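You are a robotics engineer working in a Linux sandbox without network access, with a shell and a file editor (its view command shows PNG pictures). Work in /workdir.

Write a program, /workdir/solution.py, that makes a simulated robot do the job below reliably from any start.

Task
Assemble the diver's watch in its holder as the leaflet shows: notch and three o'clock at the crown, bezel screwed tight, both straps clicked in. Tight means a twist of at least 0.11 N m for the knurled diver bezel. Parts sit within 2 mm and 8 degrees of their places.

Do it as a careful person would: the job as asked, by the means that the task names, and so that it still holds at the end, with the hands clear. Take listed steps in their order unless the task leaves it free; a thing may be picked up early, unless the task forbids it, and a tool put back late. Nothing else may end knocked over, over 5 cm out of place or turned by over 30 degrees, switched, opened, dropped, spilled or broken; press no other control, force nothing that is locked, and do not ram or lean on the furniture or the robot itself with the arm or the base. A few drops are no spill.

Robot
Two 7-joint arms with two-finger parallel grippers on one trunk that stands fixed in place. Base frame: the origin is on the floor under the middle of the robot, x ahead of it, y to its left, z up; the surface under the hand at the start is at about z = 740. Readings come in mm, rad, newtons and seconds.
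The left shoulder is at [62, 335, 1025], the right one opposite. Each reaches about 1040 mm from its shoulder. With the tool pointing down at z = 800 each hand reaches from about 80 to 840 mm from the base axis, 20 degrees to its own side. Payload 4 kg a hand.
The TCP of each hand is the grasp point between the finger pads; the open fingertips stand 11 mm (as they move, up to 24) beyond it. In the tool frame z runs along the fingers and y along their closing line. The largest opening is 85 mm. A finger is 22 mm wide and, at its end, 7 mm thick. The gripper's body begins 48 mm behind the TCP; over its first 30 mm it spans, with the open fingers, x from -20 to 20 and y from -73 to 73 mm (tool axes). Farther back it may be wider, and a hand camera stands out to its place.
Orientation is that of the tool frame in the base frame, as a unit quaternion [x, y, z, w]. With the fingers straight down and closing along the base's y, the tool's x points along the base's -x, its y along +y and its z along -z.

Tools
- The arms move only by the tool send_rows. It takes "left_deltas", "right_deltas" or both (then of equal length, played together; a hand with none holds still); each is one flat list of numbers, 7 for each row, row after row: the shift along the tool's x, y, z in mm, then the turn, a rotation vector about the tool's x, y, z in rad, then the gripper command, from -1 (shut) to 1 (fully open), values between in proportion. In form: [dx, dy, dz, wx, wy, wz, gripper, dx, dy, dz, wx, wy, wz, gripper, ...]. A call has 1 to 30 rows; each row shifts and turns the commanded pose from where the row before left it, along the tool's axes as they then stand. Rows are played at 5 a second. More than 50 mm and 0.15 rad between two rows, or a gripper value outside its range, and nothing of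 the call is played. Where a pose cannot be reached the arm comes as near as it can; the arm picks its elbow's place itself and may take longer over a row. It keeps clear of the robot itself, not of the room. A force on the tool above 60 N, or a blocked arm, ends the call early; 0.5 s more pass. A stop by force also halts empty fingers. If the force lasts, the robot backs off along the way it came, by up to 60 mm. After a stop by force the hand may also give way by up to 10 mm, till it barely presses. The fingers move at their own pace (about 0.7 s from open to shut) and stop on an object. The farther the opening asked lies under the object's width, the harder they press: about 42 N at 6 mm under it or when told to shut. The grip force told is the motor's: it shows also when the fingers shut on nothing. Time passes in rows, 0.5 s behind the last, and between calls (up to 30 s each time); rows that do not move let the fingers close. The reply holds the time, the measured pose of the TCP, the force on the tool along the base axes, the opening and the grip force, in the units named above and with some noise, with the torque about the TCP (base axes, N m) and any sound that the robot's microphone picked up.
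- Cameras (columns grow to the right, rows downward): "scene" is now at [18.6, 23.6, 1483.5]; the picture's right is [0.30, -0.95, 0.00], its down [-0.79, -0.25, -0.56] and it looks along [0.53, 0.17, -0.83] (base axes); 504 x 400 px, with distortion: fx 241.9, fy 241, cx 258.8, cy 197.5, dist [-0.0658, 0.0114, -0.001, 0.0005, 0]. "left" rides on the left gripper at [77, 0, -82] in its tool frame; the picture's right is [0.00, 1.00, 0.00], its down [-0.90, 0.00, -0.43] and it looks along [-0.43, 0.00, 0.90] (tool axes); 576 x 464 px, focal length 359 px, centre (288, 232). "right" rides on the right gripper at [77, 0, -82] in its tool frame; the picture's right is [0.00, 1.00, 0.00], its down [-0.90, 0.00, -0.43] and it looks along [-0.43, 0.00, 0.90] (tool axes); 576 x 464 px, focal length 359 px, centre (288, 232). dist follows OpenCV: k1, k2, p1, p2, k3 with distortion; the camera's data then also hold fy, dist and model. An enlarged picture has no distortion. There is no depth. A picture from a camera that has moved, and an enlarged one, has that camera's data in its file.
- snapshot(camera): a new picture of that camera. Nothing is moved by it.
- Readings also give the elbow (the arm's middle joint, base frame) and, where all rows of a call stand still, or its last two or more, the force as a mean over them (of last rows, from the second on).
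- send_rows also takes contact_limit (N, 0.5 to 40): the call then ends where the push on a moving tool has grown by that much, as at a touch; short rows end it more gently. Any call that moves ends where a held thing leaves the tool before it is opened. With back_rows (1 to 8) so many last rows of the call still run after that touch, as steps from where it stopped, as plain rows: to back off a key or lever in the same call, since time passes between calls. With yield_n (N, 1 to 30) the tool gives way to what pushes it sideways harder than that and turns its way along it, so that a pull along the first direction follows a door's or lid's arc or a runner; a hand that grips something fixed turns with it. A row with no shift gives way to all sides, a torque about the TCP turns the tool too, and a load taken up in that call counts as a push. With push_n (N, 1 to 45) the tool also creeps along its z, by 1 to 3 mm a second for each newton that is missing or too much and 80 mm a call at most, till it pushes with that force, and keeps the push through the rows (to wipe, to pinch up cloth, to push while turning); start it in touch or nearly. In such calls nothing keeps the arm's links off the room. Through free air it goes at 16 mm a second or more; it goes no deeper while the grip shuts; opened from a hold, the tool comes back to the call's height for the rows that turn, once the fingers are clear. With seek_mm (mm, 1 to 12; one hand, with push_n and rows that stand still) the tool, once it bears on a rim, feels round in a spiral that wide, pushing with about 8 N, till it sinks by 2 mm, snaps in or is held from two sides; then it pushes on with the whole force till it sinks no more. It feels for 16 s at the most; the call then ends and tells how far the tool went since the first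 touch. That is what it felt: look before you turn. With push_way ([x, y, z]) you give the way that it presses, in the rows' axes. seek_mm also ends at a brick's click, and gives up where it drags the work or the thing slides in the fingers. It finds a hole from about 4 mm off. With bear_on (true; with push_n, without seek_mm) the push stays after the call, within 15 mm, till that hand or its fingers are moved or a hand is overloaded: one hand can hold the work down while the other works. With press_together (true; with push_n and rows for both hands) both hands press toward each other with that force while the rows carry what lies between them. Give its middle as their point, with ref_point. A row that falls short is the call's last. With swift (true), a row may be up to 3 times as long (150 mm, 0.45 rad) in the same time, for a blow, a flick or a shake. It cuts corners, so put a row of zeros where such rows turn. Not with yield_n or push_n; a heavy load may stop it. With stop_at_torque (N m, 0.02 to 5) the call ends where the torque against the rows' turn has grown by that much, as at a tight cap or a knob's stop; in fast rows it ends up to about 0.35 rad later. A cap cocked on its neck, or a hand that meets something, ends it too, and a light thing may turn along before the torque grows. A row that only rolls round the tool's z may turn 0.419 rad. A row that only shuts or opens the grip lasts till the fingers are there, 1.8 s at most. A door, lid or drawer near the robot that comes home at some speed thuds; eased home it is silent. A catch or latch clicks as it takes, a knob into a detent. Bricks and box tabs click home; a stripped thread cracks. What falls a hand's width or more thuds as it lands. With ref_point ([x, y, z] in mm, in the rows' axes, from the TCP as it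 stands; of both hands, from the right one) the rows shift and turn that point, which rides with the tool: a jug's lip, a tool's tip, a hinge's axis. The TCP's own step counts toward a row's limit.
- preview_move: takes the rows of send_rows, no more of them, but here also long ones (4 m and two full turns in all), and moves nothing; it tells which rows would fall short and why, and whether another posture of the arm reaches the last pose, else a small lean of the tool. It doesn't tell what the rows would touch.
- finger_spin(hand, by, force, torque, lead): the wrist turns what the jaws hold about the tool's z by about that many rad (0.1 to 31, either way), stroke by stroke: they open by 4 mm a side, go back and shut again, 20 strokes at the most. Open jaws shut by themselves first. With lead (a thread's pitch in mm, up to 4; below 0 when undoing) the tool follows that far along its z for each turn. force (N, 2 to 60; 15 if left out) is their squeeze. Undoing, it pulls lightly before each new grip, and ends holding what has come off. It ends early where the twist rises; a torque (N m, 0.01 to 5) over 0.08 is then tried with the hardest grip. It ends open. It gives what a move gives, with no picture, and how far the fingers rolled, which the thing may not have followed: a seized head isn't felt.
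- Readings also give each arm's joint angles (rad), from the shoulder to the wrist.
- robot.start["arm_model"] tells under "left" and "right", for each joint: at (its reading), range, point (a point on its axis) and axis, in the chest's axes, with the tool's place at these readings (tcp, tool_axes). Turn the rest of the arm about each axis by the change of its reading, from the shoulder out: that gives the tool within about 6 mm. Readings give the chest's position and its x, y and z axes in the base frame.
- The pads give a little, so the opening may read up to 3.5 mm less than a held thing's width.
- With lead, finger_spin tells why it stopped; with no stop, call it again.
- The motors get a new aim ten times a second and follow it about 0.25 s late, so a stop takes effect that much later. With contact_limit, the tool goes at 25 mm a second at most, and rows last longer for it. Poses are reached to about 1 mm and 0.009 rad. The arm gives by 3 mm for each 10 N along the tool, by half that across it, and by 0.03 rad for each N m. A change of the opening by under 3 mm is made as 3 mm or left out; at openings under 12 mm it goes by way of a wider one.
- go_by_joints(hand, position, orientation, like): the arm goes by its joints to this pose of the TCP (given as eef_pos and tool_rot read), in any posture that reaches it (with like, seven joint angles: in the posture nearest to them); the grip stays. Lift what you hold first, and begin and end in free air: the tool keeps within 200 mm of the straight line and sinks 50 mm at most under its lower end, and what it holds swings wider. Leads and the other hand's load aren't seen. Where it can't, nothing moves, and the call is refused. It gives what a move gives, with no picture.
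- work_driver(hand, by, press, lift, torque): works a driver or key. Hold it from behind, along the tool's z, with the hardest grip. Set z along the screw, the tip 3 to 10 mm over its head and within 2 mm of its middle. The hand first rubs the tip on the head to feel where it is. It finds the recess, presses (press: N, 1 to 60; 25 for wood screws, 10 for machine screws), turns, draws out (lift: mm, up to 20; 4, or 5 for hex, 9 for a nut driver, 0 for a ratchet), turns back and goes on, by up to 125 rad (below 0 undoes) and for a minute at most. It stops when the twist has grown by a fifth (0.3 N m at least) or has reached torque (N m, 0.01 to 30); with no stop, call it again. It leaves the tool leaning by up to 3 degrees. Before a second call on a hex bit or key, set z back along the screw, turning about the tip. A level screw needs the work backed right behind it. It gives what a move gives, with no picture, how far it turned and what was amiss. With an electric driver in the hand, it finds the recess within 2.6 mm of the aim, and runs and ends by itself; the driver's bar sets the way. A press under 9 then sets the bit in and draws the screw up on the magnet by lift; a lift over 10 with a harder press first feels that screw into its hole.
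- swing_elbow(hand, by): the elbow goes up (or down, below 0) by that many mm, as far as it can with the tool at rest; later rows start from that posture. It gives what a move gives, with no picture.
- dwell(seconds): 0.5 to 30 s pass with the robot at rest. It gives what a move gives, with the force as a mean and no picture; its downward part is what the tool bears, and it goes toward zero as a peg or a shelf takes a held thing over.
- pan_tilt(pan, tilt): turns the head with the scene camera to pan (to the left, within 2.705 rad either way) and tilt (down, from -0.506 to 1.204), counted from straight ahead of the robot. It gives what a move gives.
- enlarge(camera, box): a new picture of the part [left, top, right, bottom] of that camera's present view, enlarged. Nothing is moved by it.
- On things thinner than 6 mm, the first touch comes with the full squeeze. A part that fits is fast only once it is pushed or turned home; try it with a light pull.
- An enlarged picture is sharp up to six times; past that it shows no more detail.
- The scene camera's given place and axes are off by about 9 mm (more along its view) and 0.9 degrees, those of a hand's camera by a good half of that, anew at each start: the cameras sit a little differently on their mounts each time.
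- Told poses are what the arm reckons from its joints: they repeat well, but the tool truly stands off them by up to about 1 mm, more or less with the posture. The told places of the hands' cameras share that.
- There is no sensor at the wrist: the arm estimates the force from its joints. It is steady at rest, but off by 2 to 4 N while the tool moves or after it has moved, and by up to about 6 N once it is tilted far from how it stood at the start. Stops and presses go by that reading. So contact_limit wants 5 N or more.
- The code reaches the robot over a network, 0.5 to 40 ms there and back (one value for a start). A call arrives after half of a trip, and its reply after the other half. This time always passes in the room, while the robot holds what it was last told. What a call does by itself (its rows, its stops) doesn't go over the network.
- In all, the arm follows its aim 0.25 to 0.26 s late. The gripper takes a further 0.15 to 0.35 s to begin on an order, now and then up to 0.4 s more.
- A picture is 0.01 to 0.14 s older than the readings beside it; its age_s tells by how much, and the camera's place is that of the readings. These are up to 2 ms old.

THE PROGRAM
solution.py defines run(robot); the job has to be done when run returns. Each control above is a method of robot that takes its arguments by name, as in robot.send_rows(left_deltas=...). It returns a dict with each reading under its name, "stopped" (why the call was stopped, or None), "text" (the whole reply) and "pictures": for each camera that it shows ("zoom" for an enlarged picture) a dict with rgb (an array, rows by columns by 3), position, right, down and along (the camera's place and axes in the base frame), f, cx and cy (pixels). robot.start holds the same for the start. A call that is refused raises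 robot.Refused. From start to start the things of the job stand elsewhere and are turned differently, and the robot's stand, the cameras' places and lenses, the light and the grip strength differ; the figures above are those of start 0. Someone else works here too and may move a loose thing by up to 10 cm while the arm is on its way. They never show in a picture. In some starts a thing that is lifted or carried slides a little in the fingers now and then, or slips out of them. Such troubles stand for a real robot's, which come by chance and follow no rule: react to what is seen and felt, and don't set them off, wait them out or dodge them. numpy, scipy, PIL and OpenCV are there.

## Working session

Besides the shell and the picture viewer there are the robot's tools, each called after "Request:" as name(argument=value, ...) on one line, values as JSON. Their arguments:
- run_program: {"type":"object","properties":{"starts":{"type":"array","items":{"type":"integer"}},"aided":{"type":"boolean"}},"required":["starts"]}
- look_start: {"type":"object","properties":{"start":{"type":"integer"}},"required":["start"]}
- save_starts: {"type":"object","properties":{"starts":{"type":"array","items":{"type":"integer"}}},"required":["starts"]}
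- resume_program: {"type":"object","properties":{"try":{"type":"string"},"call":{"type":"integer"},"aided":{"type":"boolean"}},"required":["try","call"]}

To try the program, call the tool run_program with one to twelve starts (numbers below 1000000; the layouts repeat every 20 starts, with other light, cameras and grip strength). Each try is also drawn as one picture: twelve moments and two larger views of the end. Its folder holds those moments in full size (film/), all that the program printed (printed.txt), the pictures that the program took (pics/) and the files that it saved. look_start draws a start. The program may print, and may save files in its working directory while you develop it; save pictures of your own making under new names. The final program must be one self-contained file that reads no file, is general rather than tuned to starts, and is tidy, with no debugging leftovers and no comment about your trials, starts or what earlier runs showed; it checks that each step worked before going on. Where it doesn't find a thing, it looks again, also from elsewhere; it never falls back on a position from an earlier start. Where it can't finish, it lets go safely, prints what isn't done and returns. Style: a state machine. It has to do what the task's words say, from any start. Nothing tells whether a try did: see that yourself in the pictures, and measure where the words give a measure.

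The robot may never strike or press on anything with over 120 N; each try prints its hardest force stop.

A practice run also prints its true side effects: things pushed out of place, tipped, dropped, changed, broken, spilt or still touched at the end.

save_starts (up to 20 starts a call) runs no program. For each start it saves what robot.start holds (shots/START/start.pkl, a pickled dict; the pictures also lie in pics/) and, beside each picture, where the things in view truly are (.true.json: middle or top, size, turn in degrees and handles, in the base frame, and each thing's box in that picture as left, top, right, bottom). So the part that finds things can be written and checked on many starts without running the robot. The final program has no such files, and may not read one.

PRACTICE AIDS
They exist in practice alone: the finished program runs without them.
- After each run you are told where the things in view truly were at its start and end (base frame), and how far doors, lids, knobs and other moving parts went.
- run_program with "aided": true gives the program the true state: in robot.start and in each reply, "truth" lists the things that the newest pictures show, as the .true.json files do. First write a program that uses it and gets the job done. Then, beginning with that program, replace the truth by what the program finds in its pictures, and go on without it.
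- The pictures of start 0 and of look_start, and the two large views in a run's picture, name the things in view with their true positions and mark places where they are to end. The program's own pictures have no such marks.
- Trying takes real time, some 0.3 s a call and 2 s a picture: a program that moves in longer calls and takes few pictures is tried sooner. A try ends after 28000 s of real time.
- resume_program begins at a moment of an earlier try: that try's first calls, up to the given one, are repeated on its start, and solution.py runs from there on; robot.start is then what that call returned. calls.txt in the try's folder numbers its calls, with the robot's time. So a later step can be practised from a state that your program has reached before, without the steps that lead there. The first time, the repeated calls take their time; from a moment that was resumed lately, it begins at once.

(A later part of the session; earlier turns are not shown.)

```bash
cd /workdir; wc -l src/*.py; cat src/a_geometry.py src/b_things.py
```

```text
  174 src/a_geometry.py
  111 src/b_things.py
  347 src/c_vision.py
  197 src/d_arm.py
  491 src/e_job.py
   86 src/z_debug.py
 1406 total
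"""Assemble the diver's watch in its holder, with the left arm and its hand camera.

Lengths are in mm and angles in degrees. A part's own frame has its origin under
the part, x towards the crown, y towards twelve o'clock and z up.
"""
import itertools
import math
from collections import Counter
from dataclasses import dataclass, field, replace
from enum import Enum, auto

import cv2
import numpy as np
from scipy.ndimage import gaussian_filter1d
from scipy.optimize import least_squares
from scipy.spatial.transform import Rotation

UP = np.array([0.0, 0.0, 1.0])
TABLE_Z = 740.0


# ---------------------------------------------------------------- geometry

def turn(x=0.0, y=0.0, z=0.0):
    return Rotation.from_rotvec([x, y, z], degrees=True).as_matrix()


def wrap(angle, period=360.0):
    return (angle + period / 2) % period - period / 2


def unit(vectors):
    return vectors / (np.linalg.norm(vectors, axis=-1, keepdims=True) + 1e-12)


class Pose:
    """A position p and axes R. Calling it carries points out of its frame."""

    def __init__(self, p=(0, 0, 0), R=np.eye(3)):
        self.p = np.array(p, float)
        self.R = R

    def __call__(self, points):
        return np.asarray(points, float) @ self.R.T + self.p

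    def __mul__(self, other):
        return Pose(self(other.p), self.R @ other.R)

    def inverse(self):
        return Pose(-self.p @ self.R, self.R.T)

    def local(self, points):
        return (np.asarray(points, float) - self.p) @ self.R

    def changed(self, by):
        """Shifted along and turned about its own axes by six numbers."""
        return self * Pose(by[:3], turn(*by[3:]))

    def shifted(self, by):
        return Pose(self.p + by, self.R)

    def facing(self, yaw):
        return self.changed([0, 0, 0, 0, 0, yaw - self.yaw])

    def level(self):
        return Pose(self.p, turn(z=self.yaw))

    @property
    def yaw(self):
        return math.degrees(math.atan2(self.R[1, 0], self.R[0, 0]))

    @property
    def tilt(self):
        return math.degrees(math.acos(min(1.0, abs(self.R[2, 2]))))


class Tube:
    """A ring or disc that stands along z, or lies along x."""

    def __init__(self, inner, outer, low, high, at=(0, 0), lying=False):
        self.inner, self.outer, self.low, self.high = inner, outer, low, high
        self.frame = Pose((0, *at), turn(y=90)) if lying else Pose((*at, 0))
        self.lying = lying

    def contains(self, points):
        q = self.frame.local(points)
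        r = np.hypot(q[..., 0], q[..., 1])
        return ((r < self.outer - 0.03) & (r > self.inner + 0.03 if self.inner else True)
                & (q[..., 2] > self.low + 0.03) & (q[..., 2] < self.high - 0.03))

    def edges(self, eye, gap):
        points, tangents = [], []
        for r in {self.inner, self.outer} - {0}:
            a = np.linspace(0, 2 * np.pi, max(12, round(2 * np.pi * r / gap)), endpoint=False)
            for z in {self.low, self.high}:
                points.append(np.c_[r * np.cos(a), r * np.sin(a), np.full_like(a, z)])
                tangents.append(np.c_[-np.sin(a), np.cos(a), 0 * a])
        e = self.frame.local(eye)
        if math.hypot(*e[:2]) > 2 * self.outer:
            z = np.arange(self.low + gap / 2, self.high, gap)
            for side in (-1, 1):
                a = math.atan2(e[1], e[0]) + side * math.acos(self.outer / math.hypot(*e[:2]))
                points.append(np.outer(z, UP) + [self.outer * math.cos(a), self.outer * math.sin(a), 0])
                tangents.append(np.tile(UP, (len(z), 1)))
        return self.frame(np.vstack(points)), np.vstack(tangents) @ self.frame.R.T

    def face(self, gap):
        """Points spread over the top."""
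        x, y = grid(-self.outer, self.outer, -self.outer, self.outer, gap)
        r = np.hypot(x, y)
        return self.frame(np.c_[x, y, np.full_like(x, self.high)][(r >= self.inner) & (r <= self.outer)])


class Prism:
    """An upright solid on a convex outline that runs anticlockwise."""

    def __init__(self, outline, low, high):
        self.corners, self.low, self.high = np.array(outline, float), low, high
        self.sides = np.roll(self.corners, -1, axis=0) - self.corners
        self.outward = unit(self.sides[:, ::-1] * [1, -1])

    def outside_by(self, points):
        return (points[..., :2] @ self.outward.T - (self.corners * self.outward).sum(1)).max(-1)

    def contains(self, points):
        z = points[..., 2]
        return (self.outside_by(points) < -0.03) & (z > self.low + 0.03) & (z < self.high - 0.03)

    def edges(self, eye, gap):
        points, tangents = [], []
        for corner, side in zip(self.corners, self.sides):
            n = round(np.linalg.norm(side) / gap)
            for z in {self.low, self.high}:
                points.append(np.r_[corner, z] + np.outer((np.arange(n) + 0.5) / max(n, 1), np.r_[side, 0]))
                tangents.append(np.tile(unit(np.r_[side, 0]), (n, 1)))
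        return np.vstack(points), np.vstack(tangents)

    def face(self, gap):
        (x0, y0), (x1, y1) = self.corners.min(0), self.corners.max(0)
        x, y = grid(x0, x1, y0, y1, gap)
        points = np.c_[x, y, np.full_like(x, self.high)]
        return points[self.outside_by(points) <= 0]


def grid(x0, x1, y0, y1, gap):
    def middles(a, b):
        n = max(1, round((b - a) / gap))
        return a + (np.arange(n) + 0.5) * (b - a) / n
    return [g.ravel() for g in np.meshgrid(middles(x0, x1), middles(y0, y1))]


def box(x0, x1, y0, y1, low, high):
    return Prism([(x0, y0), (x1, y0), (x1, y1), (x0, y1)], low, high)


def line(start, end, z):
    return Prism([start, end], z, z)


def band(y0, half0, y1, half1, low, high):
    """A piece of strap from y0 to y1, with its half widths there."""
    return Prism([(-half0, y0), (half0, y0), (half1, y1), (-half1, y1)], low, high)


def stripe(bearing, r0, r1, width, z):
    """A flat radial mark, its bearing counted clockwise from twelve o'clock."""
    corners = box(-width / 2, width / 2, r0, r1, z, z).corners
    return Prism(corners @ turn(z=-bearing)[:2, :2].T, z, z)


def corners(x, y):
    return [(x, y), (-x, y), (-x, -y), (x, -y)]


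# ---------------------------------------------------------------- the things

@dataclass(eq=False)
class Thing:
    name: str
    solids: list
    top: float                                   # height of the face seen from above
    covers: tuple                                # half its extent along x and y
    plain: float                                 # score above which a match is taken seriously
    tints: list                                  # (colour, where it is, where it is not)
    key: list = field(default_factory=list)      # edges that tell how a round thing is turned
    blank: list = field(default_factory=list)    # edges that are missing at its key
    sure: float = 0.25                           # share of its edges that a true fit meets at the least
    round: bool = False
    clear: bool = False

    @property
    def reach(self):
        return max(self.covers)

    def turn_doubt(self, angle):
        """A round thing without a key looks the same at any turn, so none is fitted."""
        return 0.01 if self.round and not self.key else angle


def flat_ring(inner, outer, z):
    return [Tube(inner, outer, z, z)]


RAILS = [box(-5.9, 5.9, 36, 97, -24, 1.6), box(-5.9, 5.9, -122, -36, -24, 1.6)]
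PINS = corners(19.4, 18.95)
SCREWS = corners(29.5, 29.5)
HOLDER = Thing(
    "holder",
    [box(-22.25, 22.25, -22.25, 22.25, -18.2, -0.2), box(-35.75, 35.75, -35.75, 35.75, -24, -17.8), *RAILS,
     *[Tube(0, radius, low, high, at) for at in PINS for radius, low, high in ((3, 0, 4.8), (1.5, 6.2, 6.2))],
     *[Tube(0, radius, z, z, at) for at in SCREWS for radius, z in ((3.65, -16.5), (2.65, -15.7))]],
    top=2, covers=(38, 60), plain=0.14, sure=0.25,
    tints=[("pale", [RAILS[0]], [box(13, 19, 42, 97, 2, 2), box(-19, -13, 42, 97, 2, 2), box(-15, 15, 103, 122, 2, 2)]),
           ("pale", [RAILS[1]], [box(13, 19, -122, -42, 2, 2), box(-19, -13, -122, -42, 2, 2)])])

CASE = Thing(
    "case",
    [Tube(19.45, 20.6, 1.8, 10.55), Tube(20.15, 21.2, 6.7, 11.3), Tube(19.8, 23.4, 1.7, 6.7), Tube(0, 19.9, 0, 1.8),
     *[box(x - 1.27, x + 1.27, y - 6.1, y + 6.1, 1.3, 6.4) for x, y in corners(13.84, 23.1)],
     box(-12.7, 12.7, 20, 28.8, 1, 1.85), box(-12.7, 12.7, -28.8, -20, 1, 1.85)],
    top=8, covers=(26, 32), plain=0.28,
    tints=[("pale", flat_ring(0, 22, 8), [box(27, 32, -20, 20, 8, 8), box(-32, -27, -20, 20, 8, 8)])])

RING = Thing(
    "casing ring", [Tube(15.1, 19, 0, 5.25)], top=5.25, covers=(21, 21), plain=0.35, round=True,
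    tints=[("pale", flat_ring(15.6, 18.5, 5.25), flat_ring(0, 10, 5.25) + flat_ring(22, 25, 5.25))],
    key=[line((14.8, y), (18.7, y), 5.25) for y in (-3.35, 3.35)],
    blank=[line((x, -2.5), (x, 2.5), 5.25) for x in (15, 18.9)])

MOVEMENT = Thing(
    "movement", [Tube(0, 19, 4.7, 5.5), Tube(0, 14.5, 0, 4.7)], top=5.5, covers=(21, 21), plain=0.22, round=True,
    tints=[("blue", flat_ring(0, 18.5, 5.5), flat_ring(20.5, 23, 5.5))],
    key=[Prism([(0, 13.7), (1.75, 16.85), (-1.75, 16.85)], 5.5, 5.5),
         *[stripe(30 * hour, 14.55, 16.85, 0.62, 5.5) for hour in range(1, 12)]],
    blank=[stripe(0, 15.2, 16.6, 0.62, 5.5)])

CROWN = Thing(
    "crown", [Tube(0, radius, x0, x1, (0, 4.4), lying=True)
              for radius, x0, x1 in ((4.25, 4.6, 9.7), (3.35, 9.2, 10.9), (0.65, -10.4, 5))],
    top=5, covers=(12, 6), plain=0.1,
    tints=[("pale", [box(5, 10.3, -3.5, 3.5, 6, 6)],
            [box(13, 16, -7, 7, 5, 5), box(3, 13, 6.5, 9, 5, 5), box(3, 13, -9, -6.5, 5, 5)]),
           ("pale", [box(-10, 4, -0.3, 0.3, 5, 5)],
            [box(-10, 2.5, 2, 4, 5, 5), box(-10, 2.5, -4, -2, 5, 5), box(-17, -13, -2, 2, 5, 5)])])

DIAL_RING = Thing(
    "dial ring", [Tube(17.1, 18.95, 0, 2)], top=2, covers=(21, 21), plain=0.25, round=True,
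    tints=[("orange", flat_ring(17.3, 18.8, 2), flat_ring(12, 15, 2) + flat_ring(21, 24, 2))])

CRYSTAL = Thing(
    "crystal", [Tube(0, 19.1, 0.25, 2.65), Tube(0, 18.45, 3.3, 3.3)], top=3.3, covers=(21, 21), plain=0.45, round=True, clear=True, tints=[])

BEZEL = Thing(
    "bezel", [Tube(17.85, 22.75, 6.2, 7.3), Tube(21.5, 23.45, 0, 5.7), Tube(21, 22.6, 5.2, 6.7)], top=7.3, covers=(25, 25), plain=0.3, round=True,
    tints=[("blue", flat_ring(18.3, 22.3, 7.3), flat_ring(0, 16, 7.3) + flat_ring(25, 28, 7.3))])

CLOSED_CASE = replace(CASE, solids=[*CASE.solids, Tube(17.85, 22.75, 13.3, 14.4), Tube(0, 23.45, 7.1, 12.8), Tube(0, 22.6, 12, 13.3)])

SHORT_STRAP = Thing(
    "short strap", [band(-44, 12.05, 29.5, 10, 0, 3.4), box(-11, 11, 9.9, 16.9, 0, 4.3)], top=3.4, covers=(14, 47), plain=0.3,
    tints=[("blue", [band(-43, 11, 29, 9.3, 3.4, 3.4)],
            [box(14, 18, -44, 30, 3.4, 3.4), box(-18, -14, -44, 30, 3.4, 3.4),
             box(-12, 12, -60, -46, 3.4, 3.4), box(-12, 12, 32, 46, 3.4, 3.4)])])

LONG_STRAP = Thing(
    "long strap", [Prism([(-4, -56.75), (4, -56.75), (10, -44.75), (12, 56.75), (-12, 56.75), (-10, -44.75)], 0, 3.4)],
    top=3.4, covers=(14, 59), plain=0.33,
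    tints=[("blue", [band(-44, 9.3, 56, 11, 3.4, 3.4), band(-56, 3.5, -44, 9.3, 3.4, 3.4)],
            [box(14, 18, -57, 57, 3.4, 3.4), box(-18, -14, -57, 57, 3.4, 3.4),
             box(-12, 12, -66, -59, 3.4, 3.4), box(-12, 12, 59, 66, 3.4, 3.4)])])


def tip_length(width):
    """How far the fingertips stand beyond the TCP at an opening."""
    return 57.15 * math.sqrt(1 - (width / 114.3 - 0.096) ** 2) - 33.1


def fingers(width):
    """Both fingers in the tool frame, a little oversize: they hide what is behind them."""
    inner, tip = width / 2 - 0.3, tip_length(width) + 1.2
    return [solid for side in (-1, 1) for solid in (
        box(-11.6, 11.6, *sorted((side * inner, side * (inner + 8.5))), -80, tip),
        box(-15, 15, *sorted((side * (inner + 5), side * (inner + 35))), -80, tip - 30))]
```

```bash
cd /workdir; cat src/c_vision.py
```

```text
# ---------------------------------------------------------------- vision

SIGHT_STEPS = np.r_[0.25, 0.6, 1, 1.5, 2, 3, 4, 5, 6.5, 8:20:2, 20:72:4]


def ramp(values, low, high):
    return np.clip((values - low) / (high - low), 0, 1)


def structure(image, blur):
    """The squared colour gradient at each pixel: xx, xy and yy."""
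    image = cv2.GaussianBlur(image.astype(np.float32), (0, 0), blur)
    gx, gy = (cv2.Sobel(image, cv2.CV_32F, dx, 1 - dx, scale=0.125) for dx in (1, 0))
    return np.dstack([(gx * gx).sum(2), (gx * gy).sum(2), (gy * gy).sum(2)])


class Camera:
    """Where the camera sits on the hand, and how it shows white."""

    def __init__(self, mount):
        self.mount = mount
        self.white = np.ones(3, np.float32)


class View:
    """A picture, with the pose and the opening of the hand that took it."""

    def __init__(self, camera, picture, tool, width):
        self.camera, self.tool, self.width = camera, tool, width
        self.rgb, self.f = picture["rgb"], picture["f"]
        self.centre = np.array([picture["cx"], picture["cy"]]) - 0.5
        self.structure = structure(self.rgb, 1.1)

    @property
    def eye(self):
        return self.tool * self.camera.mount

    def project(self, points, eye=None):
        q = (eye or self.eye).local(points)
        return self.centre + self.f * q[..., :2] / q[..., 2:]

    def shows(self, points, blockers):
        """Which points are in the picture, hidden by neither the fingers nor a (thing, pose)."""
        pixels = self.project(points)
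        shown = ((pixels > 2) & (pixels < np.array(self.rgb.shape[1::-1]) - 3)).all(1)
        return shown & in_sight(points, self.eye.p, [(fingers(self.width), self.tool)]
                                + [(thing.solids, pose) for thing, pose in blockers if not thing.clear])

    def edges(self, thing, pose, gap, others=()):
        points, tangents = outline(thing.solids + thing.key, pose, self.eye.p, gap)
        shown = self.shows(points, [(thing, pose), *others])
        shown &= in_sight(points, self.eye.p, [(thing.solids, pose)]) if thing.clear else True
        return points[shown], tangents[shown]


def outline(solids, pose, eye, gap):
    points, tangents = zip(*(solid.edges(pose.local(eye), gap) for solid in solids))
    return pose(np.vstack(points)), np.vstack(tangents) @ pose.R.T


def in_sight(points, eye, bodies):
    rays = points[:, None] + unit(eye - points)[:, None] * SIGHT_STEPS[:, None]
    free = np.ones(len(points), bool)
    for solids, pose in bodies:
        local = pose.local(rays)
        for solid in solids:
            free &= ~solid.contains(local).any(1)
    return free


class Plan:
    """Views from one place, redrawn on a level plane as maps of edges and colours."""

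    def __init__(self, views, middle, span, pixel):
        self.eye, self.pixel = views[0].eye.p, pixel
        self.size = int(2 * span / pixel)
        self.corner = np.array(middle, float) - np.array([1, 1, 0]) * (self.size - 1) * pixel / 2
        image = np.zeros((self.size, self.size, 3), np.uint8)
        seen = np.zeros((self.size, self.size), np.uint8)
        square = np.float32([[0, 0], [1, 0], [1, 1], [0, 1]]) * 20 + self.size / 2
        for view in views:
            pixels = view.project(self.corner + np.c_[square * pixel, np.zeros(4)])
            warp = cv2.getPerspectiveTransform(np.float32(pixels), square)
            shrink = np.linalg.norm(pixels[1] - pixels[0]) / 20
            smooth = cv2.GaussianBlur(view.rgb, (0, 0), 0.4 * shrink)
            inside = cv2.warpPerspective(np.ones(smooth.shape[:2], np.uint8), warp, seen.shape, flags=cv2.INTER_NEAREST)
            drawn = cv2.warpPerspective(smooth, warp, seen.shape, borderMode=cv2.BORDER_REPLICATE)
            image[inside > 0] = drawn[inside > 0]
            seen |= inside
        seen = cv2.erode(seen, np.ones((5, 5), np.uint8))
        xx, xy, yy = cv2.split(structure(image, 0.7))
        self.image = image = cv2.GaussianBlur(image.astype(np.float32), (0, 0), 0.7) / views[0].camera.white
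        r, g, b = cv2.split(image)
        brightest, dimmest = image.max(2), image.min(2)
        self.maps = {
            "edge": np.dstack([xx - yy, 2 * xy]) * (seen / (xx + yy + 30))[..., None],
            "blue": ramp((b - np.maximum(r, g)) / (b + 10), 0.1, 0.28),
            "orange": ramp((r - g) / (r + 10), 0.28, 0.4),
            "pale": ramp(dimmest / (brightest + 1), 0.55, 0.75) * ramp(dimmest, 70, 120)}

    def place(self, points):
        """Where points show on the plane, in mm from its corner."""
        reach = (self.corner[2] - self.eye[2]) / (points[:, 2:] - self.eye[2])
        return (self.eye + (points - self.eye) * reach - self.corner)[:, :2]

    def match(self, thing, yaws, cell, view=None):
        """The best score and yaw of a thing at each cell. With a view, it is drawn as that view sees it."""
        cells = round(self.size * self.pixel / cell)
        cell = self.size * self.pixel / cells
        maps = {name: cv2.GaussianBlur(cv2.resize(self.maps[name], (cells, cells), interpolation=cv2.INTER_AREA), (0, 0), 0.6)
                for name in ["edge"] + [tint[0] for tint in thing.tints]}
        middle = self.corner + np.array([1, 1, 0]) * (self.size - 1) * self.pixel / 2
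        faces = [(colour, [np.vstack([s.face(max(0.8, cell * 0.7)) for s in solids]) for solids in (where, where_not)])
                 for colour, where, where_not in thing.tints]

        def spots(points):
            return self.place(points) - (middle - self.corner)[:2] if view else (points - middle)[:, :2]

        def correlate(name, points, weights):
            xy = spots(points) / cell
            half = int(np.abs(xy).max()) + 2
            kernel = splat(xy + half, weights, 2 * half + 1)
            padded = cv2.copyMakeBorder(maps[name], half, half, half, half, cv2.BORDER_CONSTANT)
            return cv2.matchTemplate(padded, kernel, cv2.TM_CCORR)

        best, best_yaw = np.full((cells, cells), -1.0, np.float32), np.zeros((cells, cells), np.float32)
        for yaw in yaws:
            pose = Pose(middle - UP * thing.top, turn(z=yaw))
            if view:
                points, tangents = view.edges(thing, pose, cell)
            else:
                points, tangents = outline(thing.solids, pose, middle + UP * 1e4, cell)
                upper = points[:, 2] > middle[2] - 6
                points, tangents = points[upper], tangents[upper]
            if len(points) < 10:
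                continue
            along = spots(points + tangents) - spots(points)
            angle = 2 * np.arctan2(along[:, 1], along[:, 0])
            score = np.maximum(correlate("edge", points, -np.c_[np.cos(angle), np.sin(angle)] / len(points)), 0)
            for colour, areas in faces:
                areas = [pose(area)[view.shows(pose(area), [])] if view else pose(area) for area in areas]
                weights = np.concatenate([np.full(len(area), sign / (len(area) + 1)) for area, sign in zip(areas, (1, -1))])
                score *= ramp(correlate(colour, np.vstack(areas), weights[:, None]), -0.1, 1) if len(weights) else 0
            best_yaw[score > best] = yaw
            best = np.maximum(best, score)
        return best, best_yaw

    def pose_at(self, thing, scores, yaws):
        row, column = np.unravel_index(scores.argmax(), scores.shape)
        xy = (np.array([column, row]) + 0.5) * self.size * self.pixel / len(scores) - self.pixel / 2
        return Pose(self.corner + [*xy, -thing.top], turn(z=yaws[row, column]))


def splat(xy, weights, size):
    """Spread weights at fractional positions over a square image."""
    image = np.zeros((size, size, weights.shape[1]), np.float32)
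    low = np.floor(xy).astype(int)
    for step in ((0, 0), (0, 1), (1, 0), (1, 1)):
        share = (1 - np.abs(xy - low - step)).prod(1, keepdims=True)
        np.add.at(image, (low[:, 1] + step[1], low[:, 0] + step[0]), weights * share)
    return image


ACROSS = np.arange(-3.0, 3.01, 0.08)


def edge_profiles(view, pose, points, tangents):
    """Edges found across each model edge: how sure, at what offset, and how the offset goes with the pose."""
    pixels = view.project(points)
    normals = unit((view.project(points + 0.1 * tangents) - pixels)[:, ::-1] * [1, -1])
    scale = view.f / view.eye.local(points)[:, 2]
    spots = np.float32(pixels[:, None] + (normals * scale[:, None])[:, None] * ACROSS[:, None])
    xx, xy, yy = cv2.split(cv2.remap(view.structure, spots, None, cv2.INTER_LINEAR))
    nx, ny = normals[:, :1], normals[:, 1:]
    energy = np.maximum(xx * nx * nx + 2 * xy * nx * ny + yy * ny * ny, 0)
    strength = gaussian_filter1d(np.sqrt(energy), 0.8, axis=1)
    before, after = np.roll(strength, 1, 1), np.roll(strength, -1, 1)
    peaks = (strength > before) & (strength >= after)
    peaks[:, [0, -1]] = False
    sure = peaks * (energy / (xx + yy + 1e-3)) ** 4 * energy / (energy + 16)
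    offsets = ACROSS + 0.04 * peaks * (after - before) / np.maximum(2 * strength - before - after, 1e-6)
    local = pose.local(points)
    slopes = np.stack([((view.project(pose.changed(step)(local)) - pixels) * normals).sum(1) / scale / 0.01
                       for step in np.eye(6) * 0.01], axis=1)
    return sure, offsets, slopes


def fit(views, thing, pose, doubt, others=(), about=None):
    """Lay a thing's edges on those in the views. Returns its pose and the share of edges that were met.

    doubt says how far the given pose may be shifted and turned, in its own frame or in that of about.
    """
    doubt, start, moved, met = np.array(doubt, float), about or pose, np.zeros(6), 0.0
    frame, within = start, start.inverse() * pose
    for tries, stray in ((3000, 0.8), (300, 0.25), (1, 0.1)):
        found = [(view, *view.edges(thing, frame * within, 0.7, others)) for view in views]
        found = [edge_profiles(view, frame, points, tangents) for view, points, tangents in found if len(points)]
        if sum(len(sure) for sure, _, _ in found) < 12:
            return pose, 0.0
        sure, offsets, slopes = (np.vstack(each) for each in zip(*found))
        slopes = slopes * doubt
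        spread = np.linalg.cholesky(np.linalg.inv(np.eye(6) + slopes.T @ slopes / len(slopes) / stray ** 2))
        guesses = np.random.default_rng(0).normal(size=(tries, 6)) @ spread.T
        guesses[0] = 0
        soft = np.minimum(gaussian_filter1d(sure, 4, axis=1, mode="constant") * 10, 1)
        index = np.clip(np.rint((guesses @ slopes.T - ACROSS[0]) / 0.08).astype(int), 0, len(ACROSS) - 1)
        order = np.argsort(-soft[np.arange(len(sure)), index].sum(1))
        results = [settle(sure, offsets, slopes, guess, moved) for guess in [guesses[0], *guesses[order[:min(tries - 1, 10)]]]]
        met, step = max(results, key=lambda result: result[0] - 0.002 * ((result[1] + moved) ** 2).sum())
        moved = moved + step
        frame = start.changed(moved * doubt)
    return frame * within, met


def settle(sure, offsets, slopes, step, moved):
    """Draw a guess towards the nearest edges, looking ever more narrowly."""
    for width in (0.4, 0.3, 0.3, 0.2, 0.2, 0.15, 0.15, 0.15):
        pull = sure * np.exp(-0.5 * ((offsets - (slopes @ step)[:, None]) / width) ** 2)
        total = pull.sum(1) + 1e-9
        weight = np.minimum(total, 1) / (3 * width) ** 2
        aim = (pull * offsets).sum(1) / total
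        step = np.linalg.solve(slopes.T * weight @ slopes + np.eye(6), slopes.T @ (weight * aim) - moved)
    return pull.max(1).mean(), step


def fit_level(views, thing, pose, others):
    """Fit a thing that lies flat at a known height."""
    pose, met = fit(views, thing, pose.level(), (1, 1, 1e-3, 1e-3, 1e-3, thing.turn_doubt(2.5)), others)
    return pose.level(), met


def find_near(views, thing, seat, others):
    """Fit a thing at its seat, unless it fits clearly better above or beside it."""
    pose, met = fit(views, thing, seat, (0.6, 0.6, 0.4, 1, 1, thing.turn_doubt(3)), others)
    off, off_met = max((fit(views, thing, seat.shifted(UP * z), (1.5, 1.5, 2, 6, 6, thing.turn_doubt(4)), others)
                        for z in (1, 5, 9)), key=lambda result: result[1])
    return (off, off_met) if off_met > 1.2 * met else (pose, met)


def search(view, thing, guess, span, swing):
    """The best match within span mm and swing degrees of a guess, at the guess's height, and its score."""
    plan = Plan([view], guess([0, 0, thing.top]), span + thing.reach + 8, 0.3)
    yaws = guess.yaw + (np.zeros(1) if thing.round else np.arange(-swing, swing + 1, 3.0))
    scores, best_yaws = plan.match(thing, yaws, max(0.45, thing.reach / 70), view)
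    off = (np.arange(len(scores)) + 0.5) * plan.size * plan.pixel / len(scores) - plan.size * plan.pixel / 2
    scores[np.hypot(off, off[:, None]) > span] = 0
    return plan.pose_at(thing, scores, best_yaws), scores.max()


def on_level(eye, point, z):
    """Where the line of sight to a point meets a height."""
    return eye + (point - eye) * (z - eye[2]) / (point[2] - eye[2])


def whiteness(view, holder):
    """The colour in which the camera shows the holder's pale rails."""
    points = holder(np.vstack([solid.face(2) for solid in RAILS]))
    columns, rows = np.rint(view.project(points[view.shows(points, [])])).astype(int).T
    colour = np.median(view.rgb[rows, columns], axis=0)
    return np.float32(colour / colour.mean())


def crossing(eyes, points):
    """Where the lines of sight from eyes to points meet, and by how much they miss."""
    across = [np.eye(3) - np.outer(d, d) for d in unit(np.array(points) - eyes)]
    point = np.linalg.solve(sum(across), sum(a @ eye for a, eye in zip(across, eyes)))
    return point, sum(np.linalg.norm(a @ (point - eye)) for a, eye in zip(across, eyes))


def locate(views, thing, guess, span, others=()):
    """Search each view at the guess's height, then fit the thing where the lines of sight meet."""
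    poses, scores = zip(*(search(view, thing, guess, span, 15) for view in views))
    top, miss = crossing([view.eye.p for view in views], [pose([0, 0, thing.top]) for pose in poses])
    pose = Pose(top - UP * thing.top, poses[np.argmax(scores)].R)
    if min(scores) < 0.3 * thing.plain or miss > 3 or abs(pose.p[2] - guess.p[2]) > 8:
        return pose, 0.0
    if thing.key:
        pose = turned_to_key(views, thing, fit(views, replace(thing, key=[]), pose, (1, 1, 1.5, 3, 3, 0.01), others)[0])
    return fit(views, thing, pose, (1, 1, 1.5, 3, 3, thing.turn_doubt(3)), others)


def turned_to_key(views, thing, pose):
    """A round thing's pose, turned so that its key lies on the one in the views."""
    yaws, scores = np.arange(-180, 180, 1.0), 0
    turns = Rotation.from_euler("z", yaws[:, None], degrees=True).as_matrix()
    for mark in thing.key + thing.blank:
        weight = 1 if mark in thing.key else -0.5
        points, tangents = (np.einsum("yij,nj->yni", turns, vectors).reshape(-1, 3) for vectors in mark.edges(UP, 0.6))
        for view in views:
            sure, offsets, _ = edge_profiles(view, pose, pose(points), tangents @ pose.R.T)
            scores += weight * (sure * np.exp(-0.5 * (offsets / 0.25) ** 2)).max(1).reshape(len(yaws), -1).sum(1)
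    return pose.changed([0, 0, 0, 0, 0, yaws[np.argmax(scores)]])


def hole_is_ahead(view, case):
    """Seen from its +x side, a case shows the crown's hole either in its near outer wall or its far inner one."""
    along, z = np.meshgrid(np.arange(-8, 8.01, 0.1), np.arange(3.3, 5.6, 0.1))
    marked = []
    for radius, half in ((23.4, 2.6), (-19.45, 1.6)):
        wall = np.dstack([radius * np.cos(along / radius), radius * np.sin(along / radius), z])
        patch = cv2.remap(np.float32(view.rgb), np.float32(view.project(case(wall))), None, cv2.INTER_LINEAR)
        rough = np.abs(gaussian_filter1d(patch, 2.5, axis=1, order=2)).mean((0, 2)) + 0.03
        marked.append(rough[np.abs(along[0]) < half].mean() / rough[np.abs(along[0]) > half + 1].mean())
    return marked[0] > marked[1]


def survey(views, things, middle, taken):
    """Likely places of each thing in a wide view, best first. taken lists (thing, pose) that are known."""
    plan, taken, places = Plan(views, middle, 370, 0.45), list(taken), {}
    for thing in things:
        count = 1 if thing.round else 48 if thing.reach < 20 else 90
        scores, yaws = plan.match(thing, np.arange(count) * 360 / count, max(0.8, thing.reach / 28))
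        along = (np.arange(len(scores)) + 0.5) * plan.size * plan.pixel / len(scores)
        cells = plan.corner + np.dstack([*np.meshgrid(along, along), np.zeros_like(scores)])
        for other, pose in taken:
            local = np.abs(pose.level().local(cells))
            (x, y), rounded = other.covers, other.round
            scores[np.hypot(local[..., 0], local[..., 1]) < x if rounded else (local[..., 0] < x) & (local[..., 1] < y)] = 0
        places[thing] = []
        while len(places[thing]) < 3 and scores.max() > 0.5 * thing.plain:
            pose = plan.pose_at(thing, scores, yaws)
            if not places[thing] and scores.max() > thing.plain:
                taken.append((thing, pose))
            places[thing].append(pose)
            scores[np.hypot(*(cells - pose.p)[..., :2].T).T < thing.reach] = 0
    return places


def calibrate(camera, told, holder, sightings):
    """The camera's mount and the holder's pose that explain best where the holder showed in each view.

    Level views cannot tell the holder's height from the camera's, so the holder keeps its height.
    """
    marks = np.array([(*at, 5) for at in PINS] + [(*at, -16) for at in SCREWS])
    doubt = np.array([6, 6, 6, 0.6, 0.6, 0.6, 30, 30, 0, 0, 0, 10])

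    def misses(x):
        mount, points = told.changed((x * doubt)[:6]), holder.changed((x * doubt)[6:])(marks)
        return np.concatenate([(view.project(points, view.tool * mount) - view.project(seen(marks), eye)).ravel()
                               * eye.local(points)[:, 2].repeat(2) / view.f / 0.15
                               for view, eye, seen in sightings] + [x])

    best = least_squares(misses, np.zeros(12), loss="soft_l1")
    camera.mount = told.changed((best.x * doubt)[:6])
    return holder.changed((best.x * doubt)[6:]), 0.15 * np.abs(best.fun[:-12]).mean()
```

```bash
cd /workdir; cat src/d_arm.py src/z_debug.py; cat dev/build.sh
```

```text
# ---------------------------------------------------------------- the arm

DOWN = np.diag([1.0, -1.0, -1.0])      # fingers down, the camera on the side of +x
UPRIGHT_REACH = 705.0                  # farther from the shoulder than this, the hand has to lean
WRIST_TO_TIPS = 330.0
SMALL_STEP = 2.3                       # the shortest step that the arm follows well


class Trouble(Exception):
    """Something did not go as planned."""


def bearing(pose):
    """To which side of the hand the camera stands, within the range that the wrist can turn through."""
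    return wrap(pose.yaw - 5) + 5


class Arm:
    """The left arm with its gripper and camera. Keeps track of the pose that it has commanded."""

    def __init__(self, robot):
        self.robot, self.reading, self.heard = robot, robot.start, ""
        self.aim = self.tool
        self.opening = min(self.width, 85.0)
        chest = Pose(robot.start["chest position"], np.array(robot.start["chest axes"]).T)
        self.shoulder = chest(robot.start["arm_model"]["left"]["point"][1])
        self.told_mount = self.tool.inverse() * self.camera_of(robot.start["pictures"]["left"])
        self.camera = Camera(self.told_mount)

    @staticmethod
    def camera_of(picture):
        axes = np.c_[picture["right"], picture["down"], picture["along"]]
        return Pose(picture["position"], Rotation.from_matrix(axes).as_matrix())

    @property
    def tool(self):
        return Pose(self.reading["left_eef_pos"], Rotation.from_quat(self.reading["left_tool_rot"]).as_matrix())

    @property
    def width(self):
        return self.reading["left_width"]

    @property
    def tips(self):
        return self.tool([0, 0, tip_length(self.width)])

    @property
    def force(self):
        return np.array(self.reading.get("left_mean force", self.reading["left_wrist_force"]))

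    @property
    def twist(self):
        return self.reading["left_moment"][2]

    @property
    def holds(self):
        return self.reading["left_grip_force"] > 4 and self.width > self.opening + 0.8

    def call(self, control, **arguments):
        reply = getattr(self.robot, control)(**arguments)
        self.heard += "".join(line for line in reply["text"].splitlines() if line.startswith("heard"))
        if "left_eef_pos" in reply:
            self.reading = reply
        return reply

    def azimuth(self, point):
        return math.degrees(math.atan2(point[1] - self.shoulder[1], point[0] - self.shoulder[0]))

    def lean(self, point):
        """How far the fingers have to tip outwards to reach a point."""
        beyond = math.dist(point[:2], self.shoulder[:2]) - UPRIGHT_REACH
        return math.degrees(math.asin(np.clip(beyond / WRIST_TO_TIPS, 0, 0.5)))

    def over(self, tips, side, width):
        """The tool's pose with the fingertips at a point and the camera to that side."""
        azimuth = self.azimuth(tips)
        axes = turn(z=azimuth) @ turn(y=-self.lean(tips)) @ turn(z=side - azimuth) @ DOWN
        return Pose(tips, axes) * Pose((0, 0, -tip_length(width)))

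    def rows_to(self, goal, step, turn_step):
        start, sides = self.aim, (bearing(self.aim), bearing(goal))
        first, last = turn(z=-sides[0]) @ start.R, turn(z=-sides[1]) @ goal.R
        nod = Rotation.from_matrix(last @ first.T).as_rotvec(degrees=True)
        count = math.ceil(max(np.linalg.norm(goal.p - start.p) / step,
                              math.hypot(sides[1] - sides[0], np.linalg.norm(nod)) / turn_step, 0.5))
        for share in np.arange(1, count + 1) / count:
            pose = Pose(start.p + share * (goal.p - start.p),
                        turn(z=sides[0] + share * (sides[1] - sides[0])) @ turn(*(share * nod)) @ first)
            change, self.aim = self.aim.inverse() * pose, pose
            yield [*change.p, *Rotation.from_matrix(change.R).as_rotvec()]

    def move(self, *goals, step=35.0, turn_step=8.0, rest=1, may_stop=False, **options):
        """Go through the goals, then stand still for some rows. Tells whether the move was stopped."""
        rows = [row for goal in goals for row in self.rows_to(goal, step, turn_step)] + [[0] * 6] * rest
        for first in range(0, len(rows), 30):
            numbers = [float(v) for row in rows[first:first + 30] for v in (*row, self.opening / 42.5 - 1)]
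            stopped = self.call("send_rows", left_deltas=numbers, **options)["stopped"]
            if stopped:
                self.aim = self.tool
                if may_stop:
                    return True
                raise Trouble(stopped)
        return False

    def swing_to(self, goal):
        """Go by the joints, into the posture that has the elbow up and so away from any wall."""
        azimuth = math.radians(self.azimuth(goal.p))
        posture = [-azimuth, 0.4, 0, 1.8, 0, 1, azimuth - math.radians(bearing(goal))]
        stopped = self.call("go_by_joints", hand="left", position=goal.p.tolist(), like=posture,
                            orientation=Rotation.from_matrix(goal.R).as_quat().tolist())["stopped"]
        self.aim = self.tool
        if stopped:
            raise Trouble(stopped)
        self.move(rest=2)

    def shift(self, by, **options):
        return self.move(self.aim.shifted(by), **options)

    def relax(self):
        """Stop pushing: command the pose that the hand has."""
        self.move(Pose(self.tool.p, self.aim.R), step=4)

    def rise_to(self, z):
        """Straight up, gently at first, until the fingertips are at least that high."""
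        missing = z - self.aim([0, 0, tip_length(self.width)])[2]
        if missing > 1:
            self.shift(UP * missing, step=6 if missing < 40 else 12, rest=0)

    def open_to(self, width):
        if abs(width - self.opening) > 0.1:
            self.opening = float(np.clip(width, 0, 85))
            self.move(rest=3)

    def land(self, goal, within=0.3, back=UP):
        """Come to a pose exactly: each approach scatters a little, so repeat it until one is good."""
        tips = [0, 0, tip_length(self.width)]
        for attempt in range(12):
            self.move(goal.shifted(3 * back), goal, step=6)
            miss = self.tool(tips) - goal(tips)
            if math.hypot(*miss[:2]) < within * (1 + attempt / 12) and abs(miss[2]) < 0.4:
                return
            if np.linalg.norm(miss) > 4:
                break
            self.aim = self.aim.shifted(miss * max(0.3, 0.8 / (attempt + 1)))
        if np.linalg.norm(miss) > 1:
            raise Trouble("the hand does not get to its place")

    def feel(self, way, depth, limit):
        """Step along a way until the push has grown to the limit. Returns the push."""
        self.move(rest=2)
        idle, push, count = self.force, 0.0, math.ceil(depth / SMALL_STEP)
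        for _ in range(count):
            self.shift(way * SMALL_STEP, rest=2)
            push = (idle - self.force) @ way
            if push > limit:
                break
        return push

    def picture(self, left, top, width):
        rows, columns = self.robot.start["pictures"]["left"]["rgb"].shape[:2]
        height = width * rows / columns
        left, top = np.clip([left, top], 0, [columns - width, rows - height])
        box_ = [round(v) for v in (left, top, left + width, top + height)]
        picture = self.call("enlarge", camera="left", box=box_)["pictures"]["zoom"]
        axes = self.camera_of(picture).R @ self.told_mount.R.T
        return View(self.camera, picture, Pose(self.tool.p, axes), self.width)

    def look(self, point, size):
        """An enlarged picture that shows at least size mm round a point."""
        whole = self.robot.start["pictures"]["left"]
        rows, columns = whole["rgb"].shape[:2]
        x, y, depth = (self.tool * self.camera.mount).local(point)
        height = np.clip(whole["f"] * size / depth, rows / 6, rows)
        width = height * columns / rows
        return self.picture(whole["cx"] + whole["f"] * x / depth - width / 2,
                            whole["cy"] + whole["f"] * y / depth - height / 2, width)

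    def look_down_from(self, eye):
        """Enlarged pictures that together show all there is under a place, bar the strip behind the fingers."""
        self.rise_to(TABLE_Z + 150)
        self.open_to(85)
        self.swing_to(Pose(eye, turn(z=-90) @ DOWN) * self.told_mount.inverse())
        rows, columns = self.robot.start["pictures"]["left"]["rgb"].shape[:2]
        views = [self.picture(across * columns, down * rows, 0.38 * columns)
                 for down in (0, 0.36) for across in (0, 0.31, 0.62)]
        self.swing_to(self.over([*eye[:2], TABLE_Z + 180], 0, 85))
        return views

    def park_other_arm(self):
        """Take the right hand out of the way, to its own side."""
        pose = Pose(self.reading["right_eef_pos"], Rotation.from_quat(self.reading["right_tool_rot"]).as_matrix())
        way = np.array([0, min(0, -self.shoulder[1] - pose.p[1]), max(0, TABLE_Z + 280 - pose.p[2])])
        count = math.ceil(np.linalg.norm(way) / 35)
        if count:
            self.call("send_rows", right_deltas=[*map(float, way @ pose.R / count), 0, 0, 0, 1] * count)




# ======== development only ========
import pickle as _pk, time as _time, traceback as _tb
np.set_printoptions(suppress=True, precision=2, linewidth=200)
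_D = dict(job=None, n=0, views=0, state="", log=open("log.txt", "w"), truth={})
def _log(*a):
    print(*a, file=_D["log"], flush=True)
def _ps(p): return "%s yaw %.1f tilt %.1f" % (p.p, p.yaw, p.tilt)
def _rel(p):
    j = _D["job"]
    return _ps(j.holder.inverse() * p) if j and j.holder else _ps(p)
_call = Arm.call
def _dcall(self, control, **k):
    r = _call(self, control, **k); _D["n"] += 1
    extra = [x for x in r["text"].splitlines() if x.startswith(("heard", "stopped"))]
    if extra: _log("      !", _D["n"], control, [x[:110] for x in extra])
    if control == "send_rows" and _D["state"] in ("CLICK", "TIGHTEN", "SLIDE_IN", "LAY_ON", "CENTRE", "SQUARE", "NUDGE") and _D["job"].holder:
        h = _D["job"].holder
        _log("      .", _D["n"], "tips", h.local(self.tips), "b %.1f" % wrap(self.tool.yaw - h.yaw), "F", self.force @ h.R, "Mz", self.twist, "w", self.width, self.reading["left_grip_force"])
    if "left_elbow" in r and r["left_elbow"][1] > _D.get("elbow", 300) + 10:
        _D["elbow"] = r["left_elbow"][1]; _log("      elbow", r["left_elbow"], self.tool.p, r["left_joint angles"])
    for t in r.get("truth", []):
        if any(w in t["name"] for w in ("diver", "casing", "dial movement", "orange dial", "parts board")):
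            v = (t["centre"], t["yaw"], t["tilt"], t["foot_top_z"])
            if _D["truth"].get(t["name"]) != v:
                _D["truth"][t["name"]] = v; _log("      T", t["name"], *v)
    return r
Arm.call = _dcall
_picture = Arm.picture
def _dpicture(self, *a):
    v = _picture(self, *a); _D["views"] += 1; v.id = _D["views"]
    j = _D["job"]; P = lambda p: None if p is None else (p.p, p.R)
    _pk.dump(dict(rgb=v.rgb, f=v.f, centre=v.centre, tool=P(v.tool), width=v.width, mount=P(v.camera.mount), white=v.camera.white,
                  state=_D["state"], step=len(STEPS) - len(j.steps), holder=P(j.holder), case=P(j.case), held=P(j.held), part=P(j.part), truth=dict(_D["truth"])),
             open("v%03d.pkl" % v.id, "wb"))
    return v
Arm.picture = _dpicture
_fit = fit
def fit(views, thing, pose, doubt, others=(), about=None):
    p, met = _fit(views, thing, pose, doubt, others, about)
    d = (about or pose).inverse() * p * pose.inverse() * (about or pose)
    _log("    fit", thing.name, [v.id for v in views], _rel(p), "met %.2f" % met, "moved", d.p, Rotation.from_matrix(d.R).as_rotvec(degrees=True))
    _pk.dump((thing.name, [v.id for v in views], (p.p, p.R), met, (pose.p, pose.R), doubt, [(t.name, (q.p, q.R)) for t, q in others], about and (about.p, about.R), _D["state"]), open("fits.pkl", "ab"))
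    return p, met
_search = search
def search(view, thing, guess, span, swing):
    p, s = _search(view, thing, guess, span, swing)
    _log("    search", thing.name, view.id, _rel(p), "score %.2f" % s)
    return p, s
_calibrate = calibrate
def calibrate(camera, told, holder, sightings):
    h, miss = _calibrate(camera, told, holder, sightings)
    d = told.inverse() * camera.mount
    _log("    cal", d.p, Rotation.from_matrix(d.R).as_rotvec(degrees=True), _ps(h), "miss %.2f" % miss)
    return h, miss
_pose_at = Plan.pose_at
def _dpose_at(self, thing, scores, yaws):
    p = _pose_at(self, thing, scores, yaws); p.score = float(scores.max()); return p
Plan.pose_at = _dpose_at
_survey = survey
def survey(views, things, middle, taken):
    r = _survey(views, things, middle, taken)
    for t, ps_ in r.items(): _log("    survey", t.name, [(*np.round(p.p[:2]).tolist(), round(p.yaw), round(p.score, 2)) for p in ps_])
    return r
_land = Arm.land
def _dland(self, goal, *a, **k):
    n = _D["n"]
    try: _land(self, goal, *a, **k)
    finally:
        t = [0, 0, tip_length(self.width)]
        _log("    land", _D["n"] - n, self.tool(t) - goal(t), "F", self.force)
Arm.land = _dland
def _wrap(name):
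    f = getattr(Assembly, name.lower())
    def g(self):
        _D["job"], _D["state"] = self, name
        if _D.get("stop") == (name, len(STEPS) - len(self.steps)): return State.END
        _log("%s %s  call %d t %.0f cpu %.0f w %.1f/%.1f" % (name, self.step.thing.name if self.steps else "", _D["n"], self.arm.reading["time_s"], _time.process_time(), self.arm.width, self.arm.reading["left_grip_force"]),
             ("holder " + _ps(self.holder)) if name == "FIND" and len(self.steps) == 9 else "")
        try: return f(self)
        except Exception as e:
            _log("  TROUBLE", repr(e)); raise
    setattr(Assembly, name.lower(), g)
for _s in State:
    if hasattr(Assembly, _s.name.lower()): _wrap(_s.name)
#!/bin/bash
cd /workdir
if [ "$1" = final ]; then cat src/[a-e]_*.py > solution.py; else cat src/[a-e]_*.py src/z_debug.py > solution.py; [ -n "$1" ] && echo "$1" >> solution.py; fi
python3 -m py_compile solution.py && wc -l solution.py
```

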